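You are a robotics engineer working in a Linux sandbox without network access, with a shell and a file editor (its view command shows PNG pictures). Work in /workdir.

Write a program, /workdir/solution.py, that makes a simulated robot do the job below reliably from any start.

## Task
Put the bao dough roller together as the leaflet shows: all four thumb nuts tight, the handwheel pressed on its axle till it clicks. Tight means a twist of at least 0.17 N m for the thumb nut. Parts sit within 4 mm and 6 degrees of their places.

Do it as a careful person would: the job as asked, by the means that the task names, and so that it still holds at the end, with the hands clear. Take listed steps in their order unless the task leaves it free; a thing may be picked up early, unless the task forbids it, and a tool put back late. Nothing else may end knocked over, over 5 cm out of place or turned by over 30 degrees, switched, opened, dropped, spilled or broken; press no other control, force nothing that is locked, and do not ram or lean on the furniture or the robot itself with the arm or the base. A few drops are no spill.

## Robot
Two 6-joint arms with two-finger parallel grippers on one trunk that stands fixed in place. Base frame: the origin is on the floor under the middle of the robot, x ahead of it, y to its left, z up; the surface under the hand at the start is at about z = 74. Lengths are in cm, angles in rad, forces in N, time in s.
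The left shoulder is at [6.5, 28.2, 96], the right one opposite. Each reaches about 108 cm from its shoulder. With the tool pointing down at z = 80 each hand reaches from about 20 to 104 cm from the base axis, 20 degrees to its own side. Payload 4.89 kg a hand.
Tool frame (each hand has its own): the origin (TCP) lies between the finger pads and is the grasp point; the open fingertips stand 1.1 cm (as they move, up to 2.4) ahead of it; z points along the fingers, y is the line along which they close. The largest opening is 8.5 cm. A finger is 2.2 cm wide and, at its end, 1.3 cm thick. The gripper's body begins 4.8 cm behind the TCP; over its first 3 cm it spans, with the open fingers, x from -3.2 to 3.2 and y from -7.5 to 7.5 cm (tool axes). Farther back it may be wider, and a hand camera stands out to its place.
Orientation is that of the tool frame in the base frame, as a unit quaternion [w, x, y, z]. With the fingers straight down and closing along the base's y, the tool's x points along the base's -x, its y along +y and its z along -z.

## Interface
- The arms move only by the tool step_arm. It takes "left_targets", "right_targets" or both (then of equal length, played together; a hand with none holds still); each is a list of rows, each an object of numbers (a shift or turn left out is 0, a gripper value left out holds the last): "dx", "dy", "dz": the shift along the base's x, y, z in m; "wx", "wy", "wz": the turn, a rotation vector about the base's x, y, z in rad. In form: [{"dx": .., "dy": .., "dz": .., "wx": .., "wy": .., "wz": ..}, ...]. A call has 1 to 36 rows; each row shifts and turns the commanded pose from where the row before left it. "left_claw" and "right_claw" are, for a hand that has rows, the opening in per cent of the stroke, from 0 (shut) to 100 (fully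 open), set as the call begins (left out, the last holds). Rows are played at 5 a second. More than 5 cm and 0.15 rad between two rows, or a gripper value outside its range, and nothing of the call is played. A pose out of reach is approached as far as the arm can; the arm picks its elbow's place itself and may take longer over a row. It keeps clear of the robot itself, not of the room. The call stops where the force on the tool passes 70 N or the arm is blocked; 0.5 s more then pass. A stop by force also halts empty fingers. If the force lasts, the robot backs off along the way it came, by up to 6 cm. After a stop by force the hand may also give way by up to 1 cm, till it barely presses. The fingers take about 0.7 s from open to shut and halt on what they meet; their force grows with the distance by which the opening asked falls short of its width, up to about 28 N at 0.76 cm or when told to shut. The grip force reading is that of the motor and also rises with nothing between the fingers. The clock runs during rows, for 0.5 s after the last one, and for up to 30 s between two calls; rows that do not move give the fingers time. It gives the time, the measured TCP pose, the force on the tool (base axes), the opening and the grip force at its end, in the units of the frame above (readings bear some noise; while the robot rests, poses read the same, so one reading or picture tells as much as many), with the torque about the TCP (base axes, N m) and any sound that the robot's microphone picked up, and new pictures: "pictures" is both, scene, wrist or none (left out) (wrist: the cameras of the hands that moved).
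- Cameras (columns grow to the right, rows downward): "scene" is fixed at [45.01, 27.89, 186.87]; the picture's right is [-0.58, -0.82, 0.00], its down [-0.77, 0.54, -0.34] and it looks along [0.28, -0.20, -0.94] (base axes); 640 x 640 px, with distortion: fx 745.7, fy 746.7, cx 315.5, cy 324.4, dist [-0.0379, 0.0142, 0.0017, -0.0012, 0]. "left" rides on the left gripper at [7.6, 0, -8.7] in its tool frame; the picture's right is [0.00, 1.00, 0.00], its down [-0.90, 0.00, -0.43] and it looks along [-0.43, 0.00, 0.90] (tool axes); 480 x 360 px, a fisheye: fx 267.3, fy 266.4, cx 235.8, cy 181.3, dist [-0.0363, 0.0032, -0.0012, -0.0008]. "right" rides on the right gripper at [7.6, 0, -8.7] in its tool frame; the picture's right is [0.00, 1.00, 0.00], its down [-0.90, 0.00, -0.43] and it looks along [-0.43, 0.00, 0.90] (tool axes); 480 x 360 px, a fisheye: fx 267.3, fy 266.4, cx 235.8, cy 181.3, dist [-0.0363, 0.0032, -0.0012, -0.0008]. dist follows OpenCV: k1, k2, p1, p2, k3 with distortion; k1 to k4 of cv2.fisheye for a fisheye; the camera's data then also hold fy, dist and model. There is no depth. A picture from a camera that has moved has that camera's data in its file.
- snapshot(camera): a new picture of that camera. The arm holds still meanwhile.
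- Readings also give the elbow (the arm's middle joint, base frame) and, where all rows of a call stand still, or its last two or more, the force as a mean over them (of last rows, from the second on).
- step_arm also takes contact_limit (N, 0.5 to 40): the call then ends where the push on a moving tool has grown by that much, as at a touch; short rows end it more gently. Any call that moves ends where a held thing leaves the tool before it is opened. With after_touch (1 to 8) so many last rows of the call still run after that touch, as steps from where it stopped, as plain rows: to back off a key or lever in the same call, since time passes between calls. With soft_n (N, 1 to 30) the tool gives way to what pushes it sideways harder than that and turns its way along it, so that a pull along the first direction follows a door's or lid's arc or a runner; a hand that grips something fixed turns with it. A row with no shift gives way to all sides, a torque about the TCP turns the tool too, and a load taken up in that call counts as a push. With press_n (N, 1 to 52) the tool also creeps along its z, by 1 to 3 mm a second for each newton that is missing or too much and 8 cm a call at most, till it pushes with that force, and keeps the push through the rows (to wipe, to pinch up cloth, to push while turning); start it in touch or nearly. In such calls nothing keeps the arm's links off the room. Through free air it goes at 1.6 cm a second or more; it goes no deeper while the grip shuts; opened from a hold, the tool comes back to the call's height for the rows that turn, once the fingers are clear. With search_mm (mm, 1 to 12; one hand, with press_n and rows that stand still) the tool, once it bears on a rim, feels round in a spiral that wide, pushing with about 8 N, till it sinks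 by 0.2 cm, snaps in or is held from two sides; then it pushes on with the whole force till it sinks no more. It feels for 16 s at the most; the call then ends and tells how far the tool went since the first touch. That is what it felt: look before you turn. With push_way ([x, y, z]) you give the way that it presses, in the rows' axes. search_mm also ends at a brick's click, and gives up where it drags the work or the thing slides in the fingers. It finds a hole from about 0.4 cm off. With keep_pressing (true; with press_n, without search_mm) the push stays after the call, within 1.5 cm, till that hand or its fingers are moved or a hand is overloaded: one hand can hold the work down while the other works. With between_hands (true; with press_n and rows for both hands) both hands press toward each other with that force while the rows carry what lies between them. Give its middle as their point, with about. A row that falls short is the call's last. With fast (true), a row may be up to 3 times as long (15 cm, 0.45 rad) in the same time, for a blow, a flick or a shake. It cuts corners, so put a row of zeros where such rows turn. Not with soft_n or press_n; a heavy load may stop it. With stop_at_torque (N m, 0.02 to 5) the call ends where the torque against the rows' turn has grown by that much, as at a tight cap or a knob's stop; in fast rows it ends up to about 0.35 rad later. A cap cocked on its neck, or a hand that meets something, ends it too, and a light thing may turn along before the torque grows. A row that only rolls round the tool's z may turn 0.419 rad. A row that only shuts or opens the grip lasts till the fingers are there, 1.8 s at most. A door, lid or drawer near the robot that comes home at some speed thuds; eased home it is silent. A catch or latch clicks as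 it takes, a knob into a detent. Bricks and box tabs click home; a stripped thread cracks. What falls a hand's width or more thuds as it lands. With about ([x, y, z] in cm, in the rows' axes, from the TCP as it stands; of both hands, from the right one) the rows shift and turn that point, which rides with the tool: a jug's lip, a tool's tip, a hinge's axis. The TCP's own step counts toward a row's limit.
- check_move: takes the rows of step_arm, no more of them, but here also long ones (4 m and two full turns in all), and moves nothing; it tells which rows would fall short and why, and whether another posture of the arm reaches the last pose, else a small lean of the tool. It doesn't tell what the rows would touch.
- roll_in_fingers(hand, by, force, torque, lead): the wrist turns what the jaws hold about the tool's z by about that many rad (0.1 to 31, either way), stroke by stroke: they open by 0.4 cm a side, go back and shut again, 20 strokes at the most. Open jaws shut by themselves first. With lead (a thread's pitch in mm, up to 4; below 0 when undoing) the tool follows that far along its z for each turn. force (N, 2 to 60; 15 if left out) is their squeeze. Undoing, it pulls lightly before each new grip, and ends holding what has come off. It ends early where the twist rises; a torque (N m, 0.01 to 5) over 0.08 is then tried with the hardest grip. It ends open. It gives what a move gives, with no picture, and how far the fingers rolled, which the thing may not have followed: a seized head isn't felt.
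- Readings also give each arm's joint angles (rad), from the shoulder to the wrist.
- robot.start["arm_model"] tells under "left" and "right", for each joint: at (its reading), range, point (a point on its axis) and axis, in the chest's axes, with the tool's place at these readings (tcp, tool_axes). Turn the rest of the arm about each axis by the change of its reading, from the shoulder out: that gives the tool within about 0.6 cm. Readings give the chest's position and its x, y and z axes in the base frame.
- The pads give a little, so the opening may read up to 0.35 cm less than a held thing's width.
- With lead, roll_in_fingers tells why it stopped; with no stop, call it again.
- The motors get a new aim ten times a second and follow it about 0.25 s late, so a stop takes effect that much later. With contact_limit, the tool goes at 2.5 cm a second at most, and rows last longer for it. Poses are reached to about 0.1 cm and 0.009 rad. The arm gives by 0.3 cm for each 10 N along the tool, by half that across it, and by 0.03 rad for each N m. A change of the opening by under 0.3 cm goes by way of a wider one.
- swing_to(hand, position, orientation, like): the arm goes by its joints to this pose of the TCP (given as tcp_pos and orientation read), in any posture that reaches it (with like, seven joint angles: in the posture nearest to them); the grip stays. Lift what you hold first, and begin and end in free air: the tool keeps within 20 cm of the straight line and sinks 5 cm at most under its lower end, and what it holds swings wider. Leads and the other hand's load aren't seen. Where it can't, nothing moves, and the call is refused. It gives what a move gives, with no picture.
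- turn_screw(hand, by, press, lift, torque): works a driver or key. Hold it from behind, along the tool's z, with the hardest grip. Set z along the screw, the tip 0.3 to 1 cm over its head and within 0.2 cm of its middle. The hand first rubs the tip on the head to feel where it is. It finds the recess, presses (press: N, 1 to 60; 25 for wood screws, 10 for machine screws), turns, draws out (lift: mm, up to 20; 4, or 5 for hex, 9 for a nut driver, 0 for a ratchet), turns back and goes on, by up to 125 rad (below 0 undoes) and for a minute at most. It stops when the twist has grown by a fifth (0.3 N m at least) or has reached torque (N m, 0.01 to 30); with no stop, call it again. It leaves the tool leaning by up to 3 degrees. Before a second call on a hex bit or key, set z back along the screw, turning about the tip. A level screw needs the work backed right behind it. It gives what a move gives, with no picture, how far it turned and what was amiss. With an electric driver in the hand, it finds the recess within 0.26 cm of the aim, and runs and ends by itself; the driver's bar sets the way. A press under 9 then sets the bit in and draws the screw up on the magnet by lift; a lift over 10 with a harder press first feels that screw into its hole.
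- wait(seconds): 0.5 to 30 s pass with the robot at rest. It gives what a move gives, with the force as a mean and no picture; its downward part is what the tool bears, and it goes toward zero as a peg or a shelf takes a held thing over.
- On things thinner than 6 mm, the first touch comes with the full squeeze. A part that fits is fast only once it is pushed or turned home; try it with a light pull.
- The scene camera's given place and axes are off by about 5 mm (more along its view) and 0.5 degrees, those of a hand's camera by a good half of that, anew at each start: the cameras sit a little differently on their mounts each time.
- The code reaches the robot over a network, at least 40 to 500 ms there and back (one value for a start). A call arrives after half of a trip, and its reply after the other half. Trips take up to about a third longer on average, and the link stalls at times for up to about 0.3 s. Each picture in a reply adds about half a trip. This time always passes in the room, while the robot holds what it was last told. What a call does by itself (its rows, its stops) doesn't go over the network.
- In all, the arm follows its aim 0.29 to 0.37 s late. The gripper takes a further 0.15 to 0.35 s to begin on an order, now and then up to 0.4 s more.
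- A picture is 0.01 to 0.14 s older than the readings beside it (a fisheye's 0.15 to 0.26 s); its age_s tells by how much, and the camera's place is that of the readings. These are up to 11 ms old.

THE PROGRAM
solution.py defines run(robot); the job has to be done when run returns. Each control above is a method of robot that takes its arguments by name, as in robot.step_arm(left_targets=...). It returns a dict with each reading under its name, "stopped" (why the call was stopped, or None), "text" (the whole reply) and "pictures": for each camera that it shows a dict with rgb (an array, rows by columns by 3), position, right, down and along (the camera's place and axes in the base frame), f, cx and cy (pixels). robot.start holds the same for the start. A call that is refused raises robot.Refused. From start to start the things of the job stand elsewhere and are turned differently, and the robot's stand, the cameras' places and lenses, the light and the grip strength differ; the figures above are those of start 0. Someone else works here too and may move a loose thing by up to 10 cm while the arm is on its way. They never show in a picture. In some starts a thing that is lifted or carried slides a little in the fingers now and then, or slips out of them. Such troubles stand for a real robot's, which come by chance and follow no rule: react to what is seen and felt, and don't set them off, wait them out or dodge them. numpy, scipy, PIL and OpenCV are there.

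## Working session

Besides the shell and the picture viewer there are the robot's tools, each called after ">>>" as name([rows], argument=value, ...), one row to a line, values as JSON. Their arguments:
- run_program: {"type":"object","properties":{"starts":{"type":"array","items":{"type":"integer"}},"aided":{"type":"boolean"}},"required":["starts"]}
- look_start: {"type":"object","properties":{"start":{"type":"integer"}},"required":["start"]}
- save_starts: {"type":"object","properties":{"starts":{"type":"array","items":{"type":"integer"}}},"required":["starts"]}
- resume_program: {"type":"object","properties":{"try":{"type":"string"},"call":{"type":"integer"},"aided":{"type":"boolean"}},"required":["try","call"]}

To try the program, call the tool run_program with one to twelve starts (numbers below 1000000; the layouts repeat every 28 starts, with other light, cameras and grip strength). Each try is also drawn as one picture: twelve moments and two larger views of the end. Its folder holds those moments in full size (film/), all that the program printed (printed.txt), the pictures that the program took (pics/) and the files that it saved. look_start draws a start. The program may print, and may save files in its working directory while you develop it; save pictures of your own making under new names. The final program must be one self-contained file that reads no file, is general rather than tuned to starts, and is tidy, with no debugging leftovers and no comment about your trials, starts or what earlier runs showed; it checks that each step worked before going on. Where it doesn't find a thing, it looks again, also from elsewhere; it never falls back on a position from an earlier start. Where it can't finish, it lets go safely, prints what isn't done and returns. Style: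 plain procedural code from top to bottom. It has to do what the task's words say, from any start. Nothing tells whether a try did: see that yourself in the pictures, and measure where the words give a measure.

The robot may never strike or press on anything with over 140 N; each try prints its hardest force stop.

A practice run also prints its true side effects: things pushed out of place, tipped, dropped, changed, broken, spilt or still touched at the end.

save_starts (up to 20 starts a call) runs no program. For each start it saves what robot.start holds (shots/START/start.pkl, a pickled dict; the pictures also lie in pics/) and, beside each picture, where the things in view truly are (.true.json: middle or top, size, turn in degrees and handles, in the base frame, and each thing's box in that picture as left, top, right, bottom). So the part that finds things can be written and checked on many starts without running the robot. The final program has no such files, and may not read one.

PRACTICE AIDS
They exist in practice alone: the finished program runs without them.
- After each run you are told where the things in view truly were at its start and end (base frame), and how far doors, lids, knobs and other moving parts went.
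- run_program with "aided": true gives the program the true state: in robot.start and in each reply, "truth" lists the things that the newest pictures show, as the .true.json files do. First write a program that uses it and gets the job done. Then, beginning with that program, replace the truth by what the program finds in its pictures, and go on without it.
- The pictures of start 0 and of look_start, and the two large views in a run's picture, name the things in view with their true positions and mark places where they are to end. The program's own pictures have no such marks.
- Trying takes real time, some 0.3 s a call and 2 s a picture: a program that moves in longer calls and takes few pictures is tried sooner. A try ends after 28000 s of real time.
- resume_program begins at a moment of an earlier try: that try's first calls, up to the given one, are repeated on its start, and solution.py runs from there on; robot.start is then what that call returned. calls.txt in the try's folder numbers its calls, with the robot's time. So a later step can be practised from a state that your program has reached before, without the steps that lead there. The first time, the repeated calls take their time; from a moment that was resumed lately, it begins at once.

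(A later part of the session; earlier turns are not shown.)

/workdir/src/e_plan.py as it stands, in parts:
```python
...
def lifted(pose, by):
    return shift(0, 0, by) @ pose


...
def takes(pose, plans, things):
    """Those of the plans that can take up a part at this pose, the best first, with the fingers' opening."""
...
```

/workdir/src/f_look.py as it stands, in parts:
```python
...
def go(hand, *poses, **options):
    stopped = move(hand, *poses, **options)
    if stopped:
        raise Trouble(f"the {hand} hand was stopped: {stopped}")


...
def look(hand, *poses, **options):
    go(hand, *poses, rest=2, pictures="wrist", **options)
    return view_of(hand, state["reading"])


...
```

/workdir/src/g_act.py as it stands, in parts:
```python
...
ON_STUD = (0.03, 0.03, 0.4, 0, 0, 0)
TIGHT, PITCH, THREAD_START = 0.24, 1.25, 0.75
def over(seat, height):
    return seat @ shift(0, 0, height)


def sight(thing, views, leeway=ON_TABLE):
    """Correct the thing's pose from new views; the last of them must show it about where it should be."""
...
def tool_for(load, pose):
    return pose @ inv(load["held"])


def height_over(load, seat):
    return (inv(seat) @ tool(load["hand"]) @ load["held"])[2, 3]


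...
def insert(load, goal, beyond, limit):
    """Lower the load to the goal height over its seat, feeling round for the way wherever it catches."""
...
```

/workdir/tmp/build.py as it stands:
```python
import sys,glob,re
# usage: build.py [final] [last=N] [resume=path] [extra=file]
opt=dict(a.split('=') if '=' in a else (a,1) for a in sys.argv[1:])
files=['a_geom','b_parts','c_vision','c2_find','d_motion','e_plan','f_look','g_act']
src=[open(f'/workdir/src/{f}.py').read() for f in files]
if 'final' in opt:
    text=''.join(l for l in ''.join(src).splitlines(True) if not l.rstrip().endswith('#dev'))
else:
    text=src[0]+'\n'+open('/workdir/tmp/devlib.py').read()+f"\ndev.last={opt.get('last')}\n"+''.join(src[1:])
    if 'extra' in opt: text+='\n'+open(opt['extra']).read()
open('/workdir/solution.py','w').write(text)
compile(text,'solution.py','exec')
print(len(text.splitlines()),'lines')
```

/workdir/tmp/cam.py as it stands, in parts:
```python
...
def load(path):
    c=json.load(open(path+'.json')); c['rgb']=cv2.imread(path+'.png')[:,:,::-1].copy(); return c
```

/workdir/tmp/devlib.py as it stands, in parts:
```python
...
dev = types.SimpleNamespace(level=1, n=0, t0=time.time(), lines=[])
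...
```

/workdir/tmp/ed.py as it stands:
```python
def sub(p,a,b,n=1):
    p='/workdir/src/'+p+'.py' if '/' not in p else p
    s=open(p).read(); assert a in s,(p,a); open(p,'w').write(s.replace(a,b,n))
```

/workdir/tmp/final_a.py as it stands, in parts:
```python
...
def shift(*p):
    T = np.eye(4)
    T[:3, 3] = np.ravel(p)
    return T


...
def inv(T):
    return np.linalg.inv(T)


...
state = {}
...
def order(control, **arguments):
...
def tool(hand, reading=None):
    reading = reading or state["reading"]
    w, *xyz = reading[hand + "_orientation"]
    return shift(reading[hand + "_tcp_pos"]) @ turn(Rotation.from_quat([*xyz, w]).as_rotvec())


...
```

```bash
cd /workdir; for s in 60 63 46; do echo == $s; grep -E "ROLL|turned|\] open|\] shut" runs/032_start$s/log.txt | cut -c1-150; done; tail -1 runs/032_start60/log.txt
```

```text
== 60
[  702.3 c262] ROLL 12.5 0.24 15 12.497 6 None 51
[  756.0 c265] ROLL 12.5 0.24 15 12.497 6 None 51
[  809.8 c268] ROLL 12.5 0.24 15 12.497 6 None 51
[  824.4 c271] ROLL 12.5 0.12 15 0.0 2 the twist at the wrist rose to the torque asked for 12
[  834.2 c279] open -0.000 +- 0.029
[  844.5 c287] shut -0.038 +- 0.034 2.13 21.5
[  850.5 c292]   turned 0.08 true 0.076 0.14 0.058 +- 0.019 2.13 [-0.8, 1.3, -0.1]
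[  856.6 c297]   turned 0.16 true 0.154 0.23 0.095 +- 0.027 2.13 [-0.1, -0.4, 0.3]
[  862.8 c302]   turned 0.24 true 0.232 0.19 0.105 +- 0.035 2.13 [0.0, 0.2, 0.5]
[  868.8 c307]   turned 0.32 true 0.315 0.15 0.060 +- 0.012 2.18 [-0.1, 0.1, -1.1]
[  874.8 c312]   turned 0.4 true 0.397 0.15 0.045 +- 0.036 2.2 [0.7, 0.4, 0.3]
[  880.8 c317]   turned 0.48 true 0.474 0.11 0.020 +- 0.060 2.2 [-1.5, -0.5, -0.6]
[  886.8 c322]   turned 0.56 true 0.561 0.1 0.000 +- 0.041 2.2 [0.4, -1.1, -0.8]
[  892.8 c327]   turned 0.64 true 0.636 0.06 -0.047 +- 0.022 2.15 [0.3, 1.2, 0.4]
[  898.7 c332]   turned 0.72 true 0.722 0.0 -0.060 +- 0.014 2.13 [0.5, 0.6, 0.2]
[  904.8 c337]   turned 0.8 true 0.795 0.18 0.040 +- 0.025 2.05 [1.9, -0.9, -0.8]
[  910.8 c342]   turned 0.88 true 0.878 0.22 0.100 +- 0.007 2.12 [1.3, -0.7, -0.5]
[  916.8 c347]   turned 0.96 true 0.958 0.2 0.085 +- 0.015 2.16 [-1.5, -0.5, 0.6]
[  923.0 c352]   turned 1.04 true 1.031 0.15 0.062 +- 0.023 2.21 [0.6, 0.0, 0.9]
[  929.0 c357]   turned 1.12 true 1.117 0.13 0.065 +- 0.032 2.21 [-0.6, -0.3, -0.2]
[  940.5 c365] open 0.012 +- 0.018
[  950.6 c373] shut -0.028 +- 0.016 2.17 21.7
[  956.5 c378]   turned 0.13 true 0.128 0.07 -0.055 +- 0.018 2.11 [0.6, -0.8, 0.5]
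[  962.5 c383]   turned 0.26 true 0.255 0.25 0.105 +- 0.023 2.11 [-0.3, 0.0, 0.4]
[  968.5 c388]   turned 0.39 true 0.386 0.19 0.072 +- 0.045 2.17 [1.2, -0.3, -0.8]
[  974.5 c393]   turned 0.52 true 0.517 0.09 0.015 +- 0.015 2.22 [1.1, 1.7, 0.4]
[  980.4 c398]   turned 0.65 true 0.647 0.07 -0.028 +- 0.026 2.15 [-0.1, 0.1, 0.2]
[  986.5 c403]   turned 0.78 true 0.779 0.0 -0.015 +- 0.029 2.12 [0.3, 0.2, -0.1]
[  992.4 c408]   turned 0.91 true 0.907 0.23 0.110 +- 0.012 2.12 [0.9, 1.0, 0.9]
[  998.4 c413]   turned 1.04 true 1.04 0.16 0.068 +- 0.030 2.2 [-0.1, -0.4, 0.6]
[ 1014.6 c416] ROLL 4 0.19 15 0.157 2 the twist at the wrist rose to the torque asked for 12
[ 1030.3 c419] ROLL 4 0.19 15 0.157 2 the twist at the wrist rose to the torque asked for 13
[ 1045.8 c422] ROLL 4 0.21 15 0.157 2 the twist at the wrist rose to the torque asked for 13
[ 1060.9 c425] ROLL 4 0.21 15 0.157 2 the twist at the wrist rose to the torque asked for 12
[ 1076.0 c428] ROLL 4 0.21 15 0.157 2 the twist at the wrist rose to the torque asked for 12
[ 1117.9 c431] ROLL 4 0.24 15 3.997 5 None 39
[ 1160.1 c434] ROLL 4 0.24 15 3.997 5 None 38
== 63
[  830.1 c282] ROLL 12.5 0.24 15 12.497 6 None 51
[  883.6 c285] ROLL 12.5 0.24 15 12.497 6 None 51
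[  937.4 c288] ROLL 12.5 0.24 15 12.497 6 None 51
[  952.9 c291] ROLL 12.5 0.12 15 0.157 2 the twist at the wrist rose to the torque asked for 13
[  963.3 c299] open -0.008 +- 0.012
[  973.5 c307] shut 0.012 +- 0.020 2.21 21.1
[  979.6 c312]   turned 0.08 true 0.074 0.15 0.035 +- 0.009 2.21 [0.1, -0.2, 0.5]
[  985.7 c317]   turned 0.16 true 0.158 0.12 -0.008 +- 0.033 2.21 [0.0, -0.4, 0.8]
[  991.7 c322]   turned 0.24 true 0.238 0.02 -0.022 +- 0.013 2.15 [2.6, -2.4, -0.4]
[  997.7 c327]   turned 0.32 true 0.321 -0.03 -0.018 +- 0.023 2.12 [-0.7, -4.3, -0.7]
[ 1003.7 c332]   turned 0.4 true 0.392 0.19 0.033 +- 0.015 2.09 [0.2, -1.4, 0.0]
[ 1009.7 c337]   turned 0.48 true 0.47 0.22 0.058 +- 0.031 2.1 [-0.1, -1.5, -0.7]
[ 1015.8 c342]   turned 0.56 true 0.548 0.22 0.125 +- 0.018 2.1 [3.2, -0.5, 0.1]
[ 1021.8 c347]   turned 0.64 true 0.634 0.18 0.100 +- 0.010 2.15 [-1.4, 1.3, -0.7]
[ 1027.9 c352]   turned 0.72 true 0.714 0.18 0.078 +- 0.018 2.19 [0.1, 0.0, 0.8]
[ 1034.0 c357]   turned 0.8 true 0.796 0.15 0.020 +- 0.019 2.19 [0.0, -0.6, 0.0]
[ 1040.0 c362]   turned 0.88 true 0.878 0.06 0.025 +- 0.017 2.19 [0.5, 1.5, 0.0]
[ 1046.2 c367]   turned 0.96 true 0.955 0.08 -0.028 +- 0.018 2.16 [0.0, -0.2, 0.2]
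[ 1052.1 c372]   turned 1.04 true 1.04 0.01 -0.048 +- 0.018 2.13 [-0.6, 0.1, 0.3]
[ 1058.2 c377]   turned 1.12 true 1.117 0.11 0.068 +- 0.022 2.07 [0.0, 0.6, 0.5]
[ 1069.6 c385] open 0.002 +- 0.019
[ 1079.8 c393] shut 0.077 +- 0.021 2.16 20.7
[ 1085.8 c398]   turned 0.13 true 0.124 0.11 0.048 +- 0.026 2.19 [0.2, -0.2, -0.1]
[ 1091.9 c403]   turned 0.26 true 0.254 0.08 0.000 +- 0.029 2.19 [0.5, 0.4, -0.4]
[ 1097.9 c408]   turned 0.39 true 0.388 0.04 -0.042 +- 0.008 2.19 [0.1, -0.2, 0.4]
[ 1104.1 c413]   turned 0.52 true 0.513 0.22 0.090 +- 0.021 2.06 [0.2, 1.0, 0.0]
[ 1110.4 c418]   turned 0.65 true 0.645 0.23 0.075 +- 0.017 2.16 [-0.6, -0.3, 0.4]
[ 1116.6 c423]   turned 0.78 true 0.775 0.13 0.057 +- 0.022 2.21 [0.5, -0.2, -0.3]
[ 1122.6 c428]   turned 0.91 true 0.904 0.1 -0.005 +- 0.015 2.21 [0.1, 1.1, -0.3]
[ 1128.7 c433]   turned 1.04 true 1.038 0.05 -0.020 +- 0.007 2.18 [0.7, -1.2, -0.5]
[ 1147.2 c436] ROLL 4 0.19 15 0.471 2 the twist at the wrist rose to the torque asked for 14
[ 1166.5 c439] ROLL 4 0.19 15 1.065 3 the twist at the wrist rose to the torque asked for 16
[ 1188.4 c442] ROLL 4 0.21 15 1.728 3 the twist at the wrist rose to the torque asked for 18
[ 1220.3 c445] ROLL 4 0.21 15 1.972 4 the twist at the wrist rose to the torque asked for 27
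[ 1254.7 c448] ROLL 4 0.21 15 3.089 4 the twist at the wrist rose to the torque asked for 28
[ 1287.0 c451] ROLL 4 0.24 15 3.456 4 the twist at the wrist rose to the torque asked for 29
[ 1319.3 c454] ROLL 4 0.24 15 3.456 4 the twist at the wrist rose to the torque asked for 29
== 46
[ 1123.7 c323] ROLL 12.5 0.24 15 12.497 6 None 52
[ 1178.3 c326] ROLL 12.5 0.24 15 12.497 6 None 52
[ 1232.8 c329] ROLL 12.5 0.24 15 12.497 6 None 52
[ 1248.2 c332] ROLL 12.5 0.12 15 0.14 2 the twist at the wrist rose to the torque asked for 13
[ 1258.2 c340] open 0.015 +- 0.017
[ 1268.7 c348] shut -0.027 +- 0.021 2.19 22.4
[ 1274.7 c353]   turned 0.08 true 0.077 0.09 -0.022 +- 0.026 2.15 [1.2, -0.4, 0.3]
[ 1280.6 c358]   turned 0.16 true 0.159 0.01 -0.033 +- 0.020 2.08 [-0.1, 1.0, 0.0]
[ 1286.5 c363]   turned 0.24 true 0.234 0.12 0.005 +- 0.021 2.05 [0.2, -0.9, 0.7]
[ 1292.5 c368]   turned 0.32 true 0.314 0.22 0.080 +- 0.012 2.14 [-0.2, 0.2, 0.4]
[ 1298.4 c373]   turned 0.4 true 0.391 0.24 0.115 +- 0.022 2.16 [0.2, -0.3, 0.1]
[ 1305.3 c378]   turned 0.48 true 0.477 0.12 0.095 +- 0.005 2.16 [-0.4, 1.1, 0.4]
[ 1311.2 c383]   turned 0.56 true 0.554 0.17 0.028 +- 0.008 2.21 [0.7, -0.1, -0.2]
[ 1317.2 c388]   turned 0.64 true 0.636 0.13 0.035 +- 0.035 2.21 [1.0, 0.0, -0.1]
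[ 1323.1 c393]   turned 0.72 true 0.714 0.1 -0.015 +- 0.036 2.21 [-0.9, -0.6, -0.1]
[ 1329.3 c398]   turned 0.8 true 0.796 0.05 -0.022 +- 0.026 2.15 [0.3, -0.4, -0.1]
[ 1335.2 c403]   turned 0.88 true 0.881 -0.01 -0.038 +- 0.029 2.11 [-2.2, 0.9, 0.4]
[ 1342.2 c408]   turned 0.96 true 0.952 0.21 0.073 +- 0.015 2.11 [-1.0, 0.1, 0.8]
[ 1348.1 c413]   turned 1.04 true 1.03 0.24 0.077 +- 0.015 2.15 [-0.5, -0.5, 0.4]
[ 1354.1 c418]   turned 1.12 true 1.109 0.22 0.090 +- 0.030 2.15 [0.3, 0.5, -0.5]
[ 1365.5 c426] open 0.007 +- 0.019
[ 1375.6 c434] shut 0.003 +- 0.009 2.23 23.0
[ 1381.6 c439]   turned 0.13 true 0.127 0.08 -0.012 +- 0.020 2.18 [0.6, -0.2, -0.3]
[ 1387.5 c444]   turned 0.26 true 0.258 0.03 -0.070 +- 0.029 2.14 [-0.2, 0.0, 0.3]
[ 1393.5 c449]   turned 0.39 true 0.379 0.26 0.090 +- 0.019 2.14 [1.1, -0.5, 0.2]
[ 1399.6 c454]   turned 0.52 true 0.51 0.21 0.105 +- 0.015 2.14 [1.3, 0.1, -0.6]
[ 1405.5 c459]   turned 0.65 true 0.648 0.14 0.018 +- 0.025 2.2 [-0.1, 0.7, -0.9]
[ 1411.4 c464]   turned 0.78 true 0.776 0.08 -0.050 +- 0.007 2.15 [1.6, 0.9, -1.0]
[ 1417.3 c469]   turned 0.91 true 0.91 0.01 -0.035 +- 0.015 2.11 [1.1, 0.6, -1.1]
[ 1423.3 c474]   turned 1.04 true 1.03 0.23 0.120 +- 0.046 2.11 [-0.1, 0.5, 1.3]
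[ 1441.0 c477] ROLL 4 0.19 15 0.332 2 the twist at the wrist rose to the torque asked for 14
[ 1457.5 c480] ROLL 4 0.19 15 0.332 2 the twist at the wrist rose to the torque asked for 14
[ 1473.9 c483] ROLL 4 0.21 15 0.349 2 the twist at the wrist rose to the torque asked for 14
[ 1491.1 c486] ROLL 4 0.21 15 0.332 2 the twist at the wrist rose to the torque asked for 14
[ 1508.0 c489] ROLL 4 0.21 15 0.332 2 the twist at the wrist rose to the torque asked for 14
[ 1524.7 c492] ROLL 4 0.24 15 0.349 2 the twist at the wrist rose to the torque asked for 14
[ 1568.5 c495] ROLL 4 0.24 15 3.997 6 None 41
[ 1166.6 c437]     TEXT left_tcp_pos: [72.11, 19.02, 86.92] | left_force: [0.3, -0.4, 0.6] | left_mean force: [0.15, -0.21, -0.1] | left_moment: [0.01, 0.01, 0.02] | left_finger_gap: 3.36 | left_gripper_force: 0.2 | right_tcp_pos: [54.06, -44.0, 102.0] | right_force: [0.4, -0.4, -0.2] | right_mean force: [-0.01, 0.03, -0.12] | right_moment: [0.0, 0.03, 0.0] | right_finger_gap: 1.96 | right_gripper_force: 0.1
```

```bash
cd /workdir/tmp; python3 - <<'E'
from ed import sub
sub('g_act','TIGHT, PITCH, THREAD_START = 0.24, 1.25, 0.75\n','''PITCH, THREAD_START = 1.25, 0.75
# The twists (N m) asked for in turn; all are over the 0.17 of a tight nut. A weak grip slips before the higher ones.
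TWISTS = (0.24, 0.24, 0.24, 0.24, 0.23, 0.22, 0.21, 0.2, 0.19, 0.19, 0.19)
''')
sub('g_act','    for _ in range(9):\n        thing["pose"] = over(seat, max(height_over','    for twist in TWISTS:\n        thing["pose"] = over(seat, max(height_over')
sub('g_act','torque=TIGHT','torque=twist')
sub('e_plan','''                and any(takes(spots[k], finishes, rest)))''','''                and all(any(takes(shift(miss * X) @ spots[k], finishes, rest)) for miss in (0, 0.4)))''')
E
cd ..; cat > tmp/x_twist.py <<'E'
def screw(load):
    hand, thing, seat = load["hand"], load["thing"], load["seat"]
    insert(load, THREAD_START, 0.45, 6)
    def truth():
        return [{k: q[k] for k in q if k not in ("box", "size", "name")} for q in state["reading"].get("truth", []) if q["name"] == "thumb nut" and q["centre"][2] > 80]
    def roll(by, torque, force=15):
        thing["pose"] = over(seat, max(height_over(load, seat), 0))
        state["load"] = None
        t0 = state["reading"]["t"]
        r = order("roll_in_fingers", hand=hand, by=by, force=force, torque=torque, lead=PITCH)
        state["aim"][hand] = tool(hand)
        sight(thing, [look(hand, gain=0)], ON_STUD)
        dev.log("ROLL", by, torque, force, r["fingers rolled"], r["strokes"], str(r["stopped"])[-25:], round(r["t"] - t0), truth())
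        height = (inv(seat) @ thing["pose"])[2, 3]
        load["held"] = inv(load["grip"]["pose"])
        go(hand, tool_for(load, over(seat, max(height, 0.1))), step=0.2, contact_limit=8)
    for by in (12.5, 12.5, 10): roll(by, 0.24)
    for torque in (0.06, 0.06, 0.1, 0.14, 0.17, 0.2, 0.24, 0.23):
        roll(4, torque)
    for _ in range(4):
        order("wait", seconds=30); look(hand, gain=0); dev.log("ROLL waited", truth())
    for torque in (0.17, 0.24, 0.28, 0.32):
        roll(4, torque)
    go(hand, lifted(state["aim"][hand], 3), step=1)
E
python3 tmp/build.py last=12 extra=tmp/x_twist.py
```

```text
1704 lines
```

>>> run_program(starts=[60,77], aided=true)

```text
start 60: the program ran to its end; ended at 1380 s after 337 calls; force stops 0; side effects: none; picture: runs/033_start60/film.png
truly, at the start (base frame, cm): brass block middle [63.9, 35.8, 75.3], turned -6.0 degrees; brass block middle [84.0, 28.7, 75.3], turned -68.0 degrees; white block middle [90.9, 42.9, 76.0], turned -22.0 degrees; white block middle [58.9, 6.8, 76.0], turned 3.0 degrees; black block middle [61.3, 50.0, 75.2], turned 106.0 degrees; black block middle [63.6, 29.1, 75.2], turned -105.0 degrees; wooden roller middle [60.8, -10.8, 76.3], turned -5.0 degrees; steel roller middle [67.2, -12.6, 76.3], turned -5.0 degrees; finger guard middle [81.8, -28.3, 75.0], turned -96.0 degrees; feed shelf middle [76.9, 44.7, 75.0], turned -16.0 degrees; dough tray middle [94.9, 20.8, 75.1], turned -54.0 degrees; thumb nut middle [93.5, -0.8, 74.7], turned -133.0 degrees; thumb nut middle [91.6, 34.6, 74.7], turned 4.0 degrees; thumb nut middle [86.0, -9.5, 74.7], turned 40.0 degrees; thumb nut middle [89.9, 6.7, 74.7], turned 72.0 degrees; handwheel middle [79.4, -6.4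, 76.1], turned 72.0 degrees
truly, at the end (base frame, cm): brass block middle [74.5, 5.0, 76.1], turned -90.0 degrees; brass block middle [74.5, 19.0, 76.1], turned -90.0 degrees; white block middle [74.5, 5.0, 79.4], turned -90.0 degrees; white block middle [74.5, 19.0, 79.4], turned 90.0 degrees; black block middle [74.4, 5.0, 82.6], turned 89.0 degrees; black block middle [74.4, 18.9, 82.6], turned -90.0 degrees; wooden roller middle [74.5, 11.9, 77.4], turned 0.0 degrees; steel roller middle [74.5, 10.7, 81.4], turned 0.0 degrees; finger guard middle [74.5, 12.0, 84.8], turned -90.0 degrees; feed shelf middle [67.3, 12.0, 79.6], turned -90.0 degrees; dough tray middle [82.0, 11.9, 75.9], turned -90.0 degrees; thumb nut middle [93.5, -0.8, 74.7], turned -133.0 degrees; thumb nut middle [91.6, 34.6, 74.7], turned 4.0 degrees; thumb nut middle [86.0, -9.5, 74.7], turned 40.0 degrees; thumb nut middle [72.1, 19.0, 84.9], turned -51.0 degrees; handwheel middle [79.4, -6.4, 76.1], turned 72.0 degrees
the feed shelf is not where it should be
The roller is put together.

start 77: the program ran to its end; ended at 1181 s after 309 calls; force stops 0; side effects: none; picture: runs/033_start77/film.png
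truly, at the start (base frame, cm): brass block middle [60.4, -9.2, 75.3], turned 102.0 degrees; brass block middle [68.6, 37.2, 75.3], turned 44.0 degrees; white block middle [74.3, 25.3, 76.0], turned -21.0 degrees; white block middle [79.2, 36.0, 76.0], turned 139.0 degrees; black block middle [67.0, 48.2, 75.2], turned 126.0 degrees; black block middle [64.9, 26.5, 75.2], turned -136.0 degrees; wooden roller middle [64.6, -22.6, 76.3], turned -7.0 degrees; steel roller middle [71.0, -24.6, 76.3], turned -7.0 degrees; finger guard middle [85.4, -15.0, 75.0], turned -102.0 degrees; feed shelf middle [93.5, 37.4, 75.0], turned -179.0 degrees; dough tray middle [91.1, 21.5, 75.1], turned -7.0 degrees; thumb nut middle [95.5, -32.3, 74.7], turned 76.0 degrees; thumb nut middle [92.1, 8.1, 74.7], turned -54.0 degrees; thumb nut middle [90.8, 0.5, 74.7], turned -95.0 degrees; thumb nut middle [96.7, -18.3, 74.7], turned 142.0 degrees; handwheel middle [86.9, -30.9, 76.1], turned 56.0 degrees
truly, at the end (base frame, cm): brass block middle [74.5, 0.0, 76.1], turned 89.0 degrees; brass block middle [74.5, 14.0, 76.1], turned 90.0 degrees; white block middle [74.5, 14.0, 79.4], turned -90.0 degrees; white block middle [74.5, 0.0, 79.4], turned 90.0 degrees; black block middle [74.5, 0.0, 82.6], turned 90.0 degrees; black block middle [74.5, 14.1, 82.6], turned -90.0 degrees; wooden roller middle [74.5, 7.1, 77.4], turned -180.0 degrees; steel roller middle [74.5, 5.7, 81.4], turned 0.0 degrees; finger guard middle [74.5, 7.1, 84.8], turned 90.0 degrees; feed shelf middle [67.3, 7.0, 79.6], turned 90.0 degrees; dough tray middle [82.0, 7.1, 75.9], turned -90.0 degrees; thumb nut middle [95.5, -32.3, 74.7], turned 76.0 degrees; thumb nut middle [72.1, 14.0, 84.9], turned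 -150.0 degrees; thumb nut middle [90.8, 0.5, 74.7], turned -95.0 degrees; thumb nut middle [96.7, -18.3, 74.7], turned 142.0 degrees; handwheel middle [86.9, -30.9, 76.1], turned 56.0 degrees
The roller is put together.
```

```bash
cd /workdir; for s in 60 77; do echo == $s; grep -E "ROLL" runs/033_start$s/log.txt | cut -c1-250; done
```

```text
== 60
[  850.3 c283] ROLL 12.5 0.24 15 12.497 6 None 51 [{'centre': [72.1, 19.0, 85.4], 'yaw': -31.0, 'tilt': 0, 'foot_top_z': [84.7, 86.1]}]
[  903.9 c286] ROLL 12.5 0.24 15 12.497 6 None 51 [{'centre': [72.1, 19.0, 85.1], 'yaw': -31.0, 'tilt': 0, 'foot_top_z': [84.4, 85.8]}]
[  947.1 c289] ROLL 10 0.24 15 10.001 5 None 41 [{'centre': [72.1, 19.0, 84.9], 'yaw': 112.0, 'tilt': 0, 'foot_top_z': [84.2, 85.6]}]
[  966.5 c292] ROLL 4 0.06 15 1.85 3 e to the torque asked for 16 [{'centre': [72.1, 19.0, 84.9], 'yaw': -30.0, 'tilt': 0, 'foot_top_z': [84.2, 85.6]}]
[  982.6 c295] ROLL 4 0.06 15 0.0 2 e to the torque asked for 12 [{'centre': [72.1, 19.0, 84.9], 'yaw': -36.0, 'tilt': 0, 'foot_top_z': [84.2, 85.6]}]
[  997.1 c298] ROLL 4 0.1 15 0.0 2 e to the torque asked for 12 [{'centre': [72.1, 19.0, 84.9], 'yaw': -38.0, 'tilt': 0, 'foot_top_z': [84.2, 85.6]}]
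[ 1011.9 c301] ROLL 4 0.14 15 0.017 2 e to the torque asked for 12 [{'centre': [72.1, 19.0, 84.9], 'yaw': -41.0, 'tilt': 0, 'foot_top_z': [84.2, 85.6]}]
[ 1027.2 c304] ROLL 4 0.17 15 0.017 2 e to the torque asked for 13 [{'centre': [72.1, 19.0, 84.9], 'yaw': -43.0, 'tilt': 0, 'foot_top_z': [84.2, 85.6]}]
[ 1041.9 c307] ROLL 4 0.2 15 0.157 2 e to the torque asked for 12 [{'centre': [72.1, 19.0, 84.9], 'yaw': -44.0, 'tilt': 0, 'foot_top_z': [84.2, 85.6]}]
[ 1083.2 c310] ROLL 4 0.24 15 3.299 5 s slip, at about 0.22 N m 39 [{'centre': [72.1, 19.0, 84.9], 'yaw': -46.0, 'tilt': 0, 'foot_top_z': [84.2, 85.6]}]
[ 1125.6 c313] ROLL 4 0.23 15 3.752 5 e to the torque asked for 39 [{'centre': [72.1, 19.0, 84.9], 'yaw': -48.0, 'tilt': 0, 'foot_top_z': [84.2, 85.6]}]
[ 1158.9 c316] ROLL waited [{'centre': [72.1, 19.0, 84.9], 'yaw': -48.0, 'tilt': 0, 'foot_top_z': [84.2, 85.6]}]
[ 1191.0 c318] ROLL waited [{'centre': [72.1, 19.0, 84.9], 'yaw': -48.0, 'tilt': 0, 'foot_top_z': [84.2, 85.6]}]
[ 1223.1 c320] ROLL waited [{'centre': [72.1, 19.0, 84.9], 'yaw': -48.0, 'tilt': 0, 'foot_top_z': [84.2, 85.6]}]
[ 1255.1 c322] ROLL waited [{'centre': [72.1, 19.0, 84.9], 'yaw': -48.0, 'tilt': 0, 'foot_top_z': [84.2, 85.6]}]
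[ 1269.2 c324] ROLL 4 0.17 15 0.157 2 e to the torque asked for 13 [{'centre': [72.1, 19.0, 84.9], 'yaw': -48.0, 'tilt': 0, 'foot_top_z': [84.2, 85.6]}]
[ 1311.5 c327] ROLL 4 0.24 15 3.997 6 None 40 [{'centre': [72.1, 19.0, 84.9], 'yaw': -49.0, 'tilt': 0, 'foot_top_z': [84.2, 85.6]}]
[ 1346.5 c330] ROLL 4 0.28 15 3.997 4 None 30 [{'centre': [72.1, 19.0, 84.9], 'yaw': -50.0, 'tilt': 0, 'foot_top_z': [84.2, 85.6]}]
[ 1370.8 c333] ROLL 4 0.32 15 3.997 3 None 21 [{'centre': [72.1, 19.0, 84.9], 'yaw': -51.0, 'tilt': 0, 'foot_top_z': [84.2, 85.6]}]
== 77
[  747.5 c255] ROLL 12.5 0.24 15 12.497 6 None 51 [{'centre': [72.1, 14.0, 85.4], 'yaw': -120.0, 'tilt': 0, 'foot_top_z': [84.7, 86.1]}]
[  803.0 c258] ROLL 12.5 0.24 15 12.497 6 None 52 [{'centre': [72.1, 14.0, 85.1], 'yaw': -115.0, 'tilt': 0, 'foot_top_z': [84.4, 85.8]}]
[  847.4 c261] ROLL 10 0.24 15 10.001 5 None 42 [{'centre': [72.1, 14.0, 84.9], 'yaw': 32.0, 'tilt': 0, 'foot_top_z': [84.2, 85.6]}]
[  867.8 c264] ROLL 4 0.06 15 1.885 3 e to the torque asked for 17 [{'centre': [72.1, 14.0, 84.9], 'yaw': -116.0, 'tilt': 0, 'foot_top_z': [84.2, 85.6]}]
[  885.4 c267] ROLL 4 0.06 15 0.017 2 e to the torque asked for 12 [{'centre': [72.1, 14.0, 84.9], 'yaw': -113.0, 'tilt': 0, 'foot_top_z': [84.2, 85.6]}]
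[  901.3 c270] ROLL 4 0.1 15 0.017 2 e to the torque asked for 13 [{'centre': [72.1, 14.0, 84.9], 'yaw': -120.0, 'tilt': 0, 'foot_top_z': [84.2, 85.6]}]
[  917.1 c273] ROLL 4 0.14 15 0.105 2 e to the torque asked for 13 [{'centre': [72.1, 14.0, 84.9], 'yaw': -126.0, 'tilt': 0, 'foot_top_z': [84.2, 85.6]}]
[  933.2 c276] ROLL 4 0.17 15 0.017 2 e to the torque asked for 13 [{'centre': [72.1, 14.0, 84.9], 'yaw': -134.0, 'tilt': 0, 'foot_top_z': [84.2, 85.6]}]
[  948.3 c279] ROLL 4 0.2 15 0.017 2 e to the torque asked for 12 [{'centre': [72.1, 14.0, 84.9], 'yaw': -146.0, 'tilt': 0, 'foot_top_z': [84.2, 85.6]}]
[  963.7 c282] ROLL 4 0.24 15 0.017 2 e to the torque asked for 13 [{'centre': [72.1, 14.0, 84.9], 'yaw': -148.0, 'tilt': 0, 'foot_top_z': [84.2, 85.6]}]
[  979.4 c285] ROLL 4 0.23 15 0.0 2 e to the torque asked for 13 [{'centre': [72.1, 14.0, 84.9], 'yaw': -149.0, 'tilt': 0, 'foot_top_z': [84.2, 85.6]}]
[ 1013.3 c288] ROLL waited [{'centre': [72.1, 14.0, 84.9], 'yaw': -149.0, 'tilt': 0, 'foot_top_z': [84.2, 85.6]}]
[ 1045.8 c290] ROLL waited [{'centre': [72.1, 14.0, 84.9], 'yaw': -149.0, 'tilt': 0, 'foot_top_z': [84.2, 85.6]}]
[ 1078.4 c292] ROLL waited [{'centre': [72.1, 14.0, 84.9], 'yaw': -149.0, 'tilt': 0, 'foot_top_z': [84.2, 85.6]}]
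[ 1110.9 c294] ROLL waited [{'centre': [72.1, 14.0, 84.9], 'yaw': -149.0, 'tilt': 0, 'foot_top_z': [84.2, 85.6]}]
[ 1124.8 c296] ROLL 4 0.17 15 0.017 2 e to the torque asked for 12 [{'centre': [72.1, 14.0, 84.9], 'yaw': -149.0, 'tilt': 0, 'foot_top_z': [84.2, 85.6]}]
[ 1140.5 c299] ROLL 4 0.24 15 0.017 2 e to the torque asked for 13 [{'centre': [72.1, 14.0, 84.9], 'yaw': -149.0, 'tilt': 0, 'foot_top_z': [84.2, 85.6]}]
[ 1156.0 c302] ROLL 4 0.28 15 0.0 2 e to the torque asked for 13 [{'centre': [72.1, 14.0, 84.9], 'yaw': -150.0, 'tilt': 0, 'foot_top_z': [84.2, 85.6]}]
[ 1171.3 c305] ROLL 4 0.32 15 0.017 2 e to the torque asked for 12 [{'centre': [72.1, 14.0, 84.9], 'yaw': -150.0, 'tilt': 0, 'foot_top_z': [84.2, 85.6]}]
```

```bash
cd /workdir; grep -rhoE "fingers rolled: [0-9.]+ \| strokes: [0-9]+.*" runs/0[23]*/log.txt | grep -v "12.497\|rose to the torque" | sort | uniq -c | sort -rn | head -30; grep -rh "slip, at" runs/033_start60/* 2>/dev/null | cut -c1-300 | head; grep -n "roll_in" runs/033_start60/calls.txt | head -20
```

```text
     32 fingers rolled: 6.283 | strokes: 4
     26 fingers rolled: 12.566 | strokes: 6
      3 fingers rolled: 12.217 | strokes: 8
      2 fingers rolled: 12.566 | strokes: 7
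      1 fingers rolled: 6.807 | strokes: 9
      1 fingers rolled: 6.807 | strokes: 8
      1 fingers rolled: 6.44 | strokes: 9
      1 fingers rolled: 5.184 | strokes: 8
      1 fingers rolled: 12.392 | strokes: 8
      1 fingers rolled: 12.235 | strokes: 8
      1 fingers rolled: 11.694 | strokes: 8
      1 fingers rolled: 11.03 | strokes: 8
      1 fingers rolled: 10.071 | strokes: 10
[ 1083.2 c310] ROLL 4 0.24 15 3.299 5 s slip, at about 0.22 N m 39 [{'centre': [72.1, 19.0, 84.9], 'yaw': -46.0, 'tilt': 0, 'foot_top_z': [84.2, 85.6]}]
282:282 849.0 s roll_in_fingers
285:285 902.7 s roll_in_fingers
288:288 945.9 s roll_in_fingers
291:291 965.2 s roll_in_fingers
294:294 981.3 s roll_in_fingers
297:297 995.8 s roll_in_fingers
300:300 1010.7 s roll_in_fingers
303:303 1026.0 s roll_in_fingers
306:306 1040.7 s roll_in_fingers
309:309 1082.0 s roll_in_fingers
312:312 1124.4 s roll_in_fingers
323:323 1267.9 s roll_in_fingers
326:326 1310.3 s roll_in_fingers
329:329 1345.2 s roll_in_fingers
332:332 1369.5 s roll_in_fingers
```

```bash
cd /workdir; grep -B8 -A8 "TROUBLE" runs/033_start60/log.txt | cut -c1-220
```

```text
[  116.6 c25]     in hand [-0.006  0.004 -0.014] [0.002 0.002 0.001] support 0.7 gap 6.61 err [-0.03  0.01 -0.  ] tilt 1 prior err [-0.02  0.01  0.01] tilt 1
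[  124.8 c31]     down [-0.001 -0.075 -0.013] [-1.7, 0.3, 4.1]
[  131.8 c35]     sight dough tray [81.997 11.876 74.749] off 0.125 support 0.58 err [-0.02 -0.01 -0.05] tilt 0
[  131.8 c35]     seated [ 0.018 -0.112 -0.051] [-0.861 -1.041  0.017] top 0.08 side 0.11
[  131.8 c35] STEP feed shelf [76.928 44.662 74.   ]
[  131.8 c35]   plan direct left tilt 0 width 0.3 gap 2.1 drop 0.0 seat [67.399 11.999 78.6  ] up [-0.  0.  1.] cost -0.18
[  141.0 c37]     sight feed shelf [76.983 44.677 74.   ] off 0.057 support 0.69 err [ 0.08 -0.02  0.  ] tilt 0
[  144.9 c38]     sight feed shelf [76.983 44.679 74.   ] off 0.002 support 0.01 err [-5.42 -3.32  0.  ] tilt 0
[  144.9 c38] TROUBLE the feed shelf is not where it should be
[  199.5 c52]     fallen feed shelf [82.369 47.897 74.982] up [-0.027 -0.005  1.   ] 0.74 err [-0.03 -0.1  -0.02] tilt 0
[  248.0 c55]     fallen feed shelf [82.391 47.959 74.991] up [0.006 0.    1.   ] 0.7 err [-0.01 -0.04 -0.01] tilt 0
[  248.0 c55] STEP feed shelf [82.393 47.965 74.   ]
[  248.0 c55]   plan direct left tilt 0 width 0.3 gap 2.1 drop 0.0 seat [67.399 11.999 78.6  ] up [-0.  0.  1.] cost -0.18
[  282.5 c57]     sight feed shelf [82.441 47.987 74.   ] off 0.053 support 0.7 err [ 0.04 -0.01 -0.  ] tilt 0
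[  286.4 c58]     sight feed shelf [82.435 47.967 74.   ] off 0.021 support 0.67 err [ 0.03 -0.03 -0.  ] tilt 0
[  290.6 c61]     gap 0.27 17.4 [-0.6, 0.3, -0.4]
[  293.1 c62]     carry 17 heights [3. 3. 4. 7. 7. 8.]
```

```bash
cd /workdir; cat tmp/x_drop.py
```

```text
_carry = dev.carry
dev.dropped = set()
def _dropper(load, path):
    _carry(load, path)
    if not hasattr(dev, "rng"):
        dev.rng = np.random.default_rng(int(1000 * abs(state["robot"].start["left_tcp_pos"][0]) + DROP_SEED))
    key = sum(t["fitted"] for t in state["things"])
    if key in dev.dropped or "lie" in load or "seats" not in load or dev.rng.random() > DROP_P.get(load["thing"]["name"], 0.3):
        return
    dev.dropped.add(key)
    k = int(dev.rng.uniform(0.15, 1.0) * len(path))
    hand = load["hand"]
    k0 = max(0, k - 3)
    if k0: go(hand, *path[1:k0 + 1], step=2.8)
    move(hand, *path[k0:k + 1], step=2.8, gap=load["grip"]["width"] + 1.2, gain=0)
    move(hand, gap=0, rest=3, gain=0)
    dev.log("DROPPED", load["thing"]["name"], "at", (tool(hand) @ load["held"])[:3, 3], k, len(path))
    raise Trouble("test drop")
dev.carry = _dropper
DROP_P, DROP_SEED = {"finger guard": 0.7, "handwheel": 0.7, "thumb nut": 0.25, "feed shelf": 0.5}, 2
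```

```bash
cd /workdir; sed -i 's/"feed shelf": 0.5}, 2/"feed shelf": 0.5}, 3/' tmp/x_drop.py; python3 tmp/build.py final; cp solution.py tmp/final_b.py; python3 tmp/build.py extra=tmp/x_drop.py
```

```text
1573 lines
1700 lines
```

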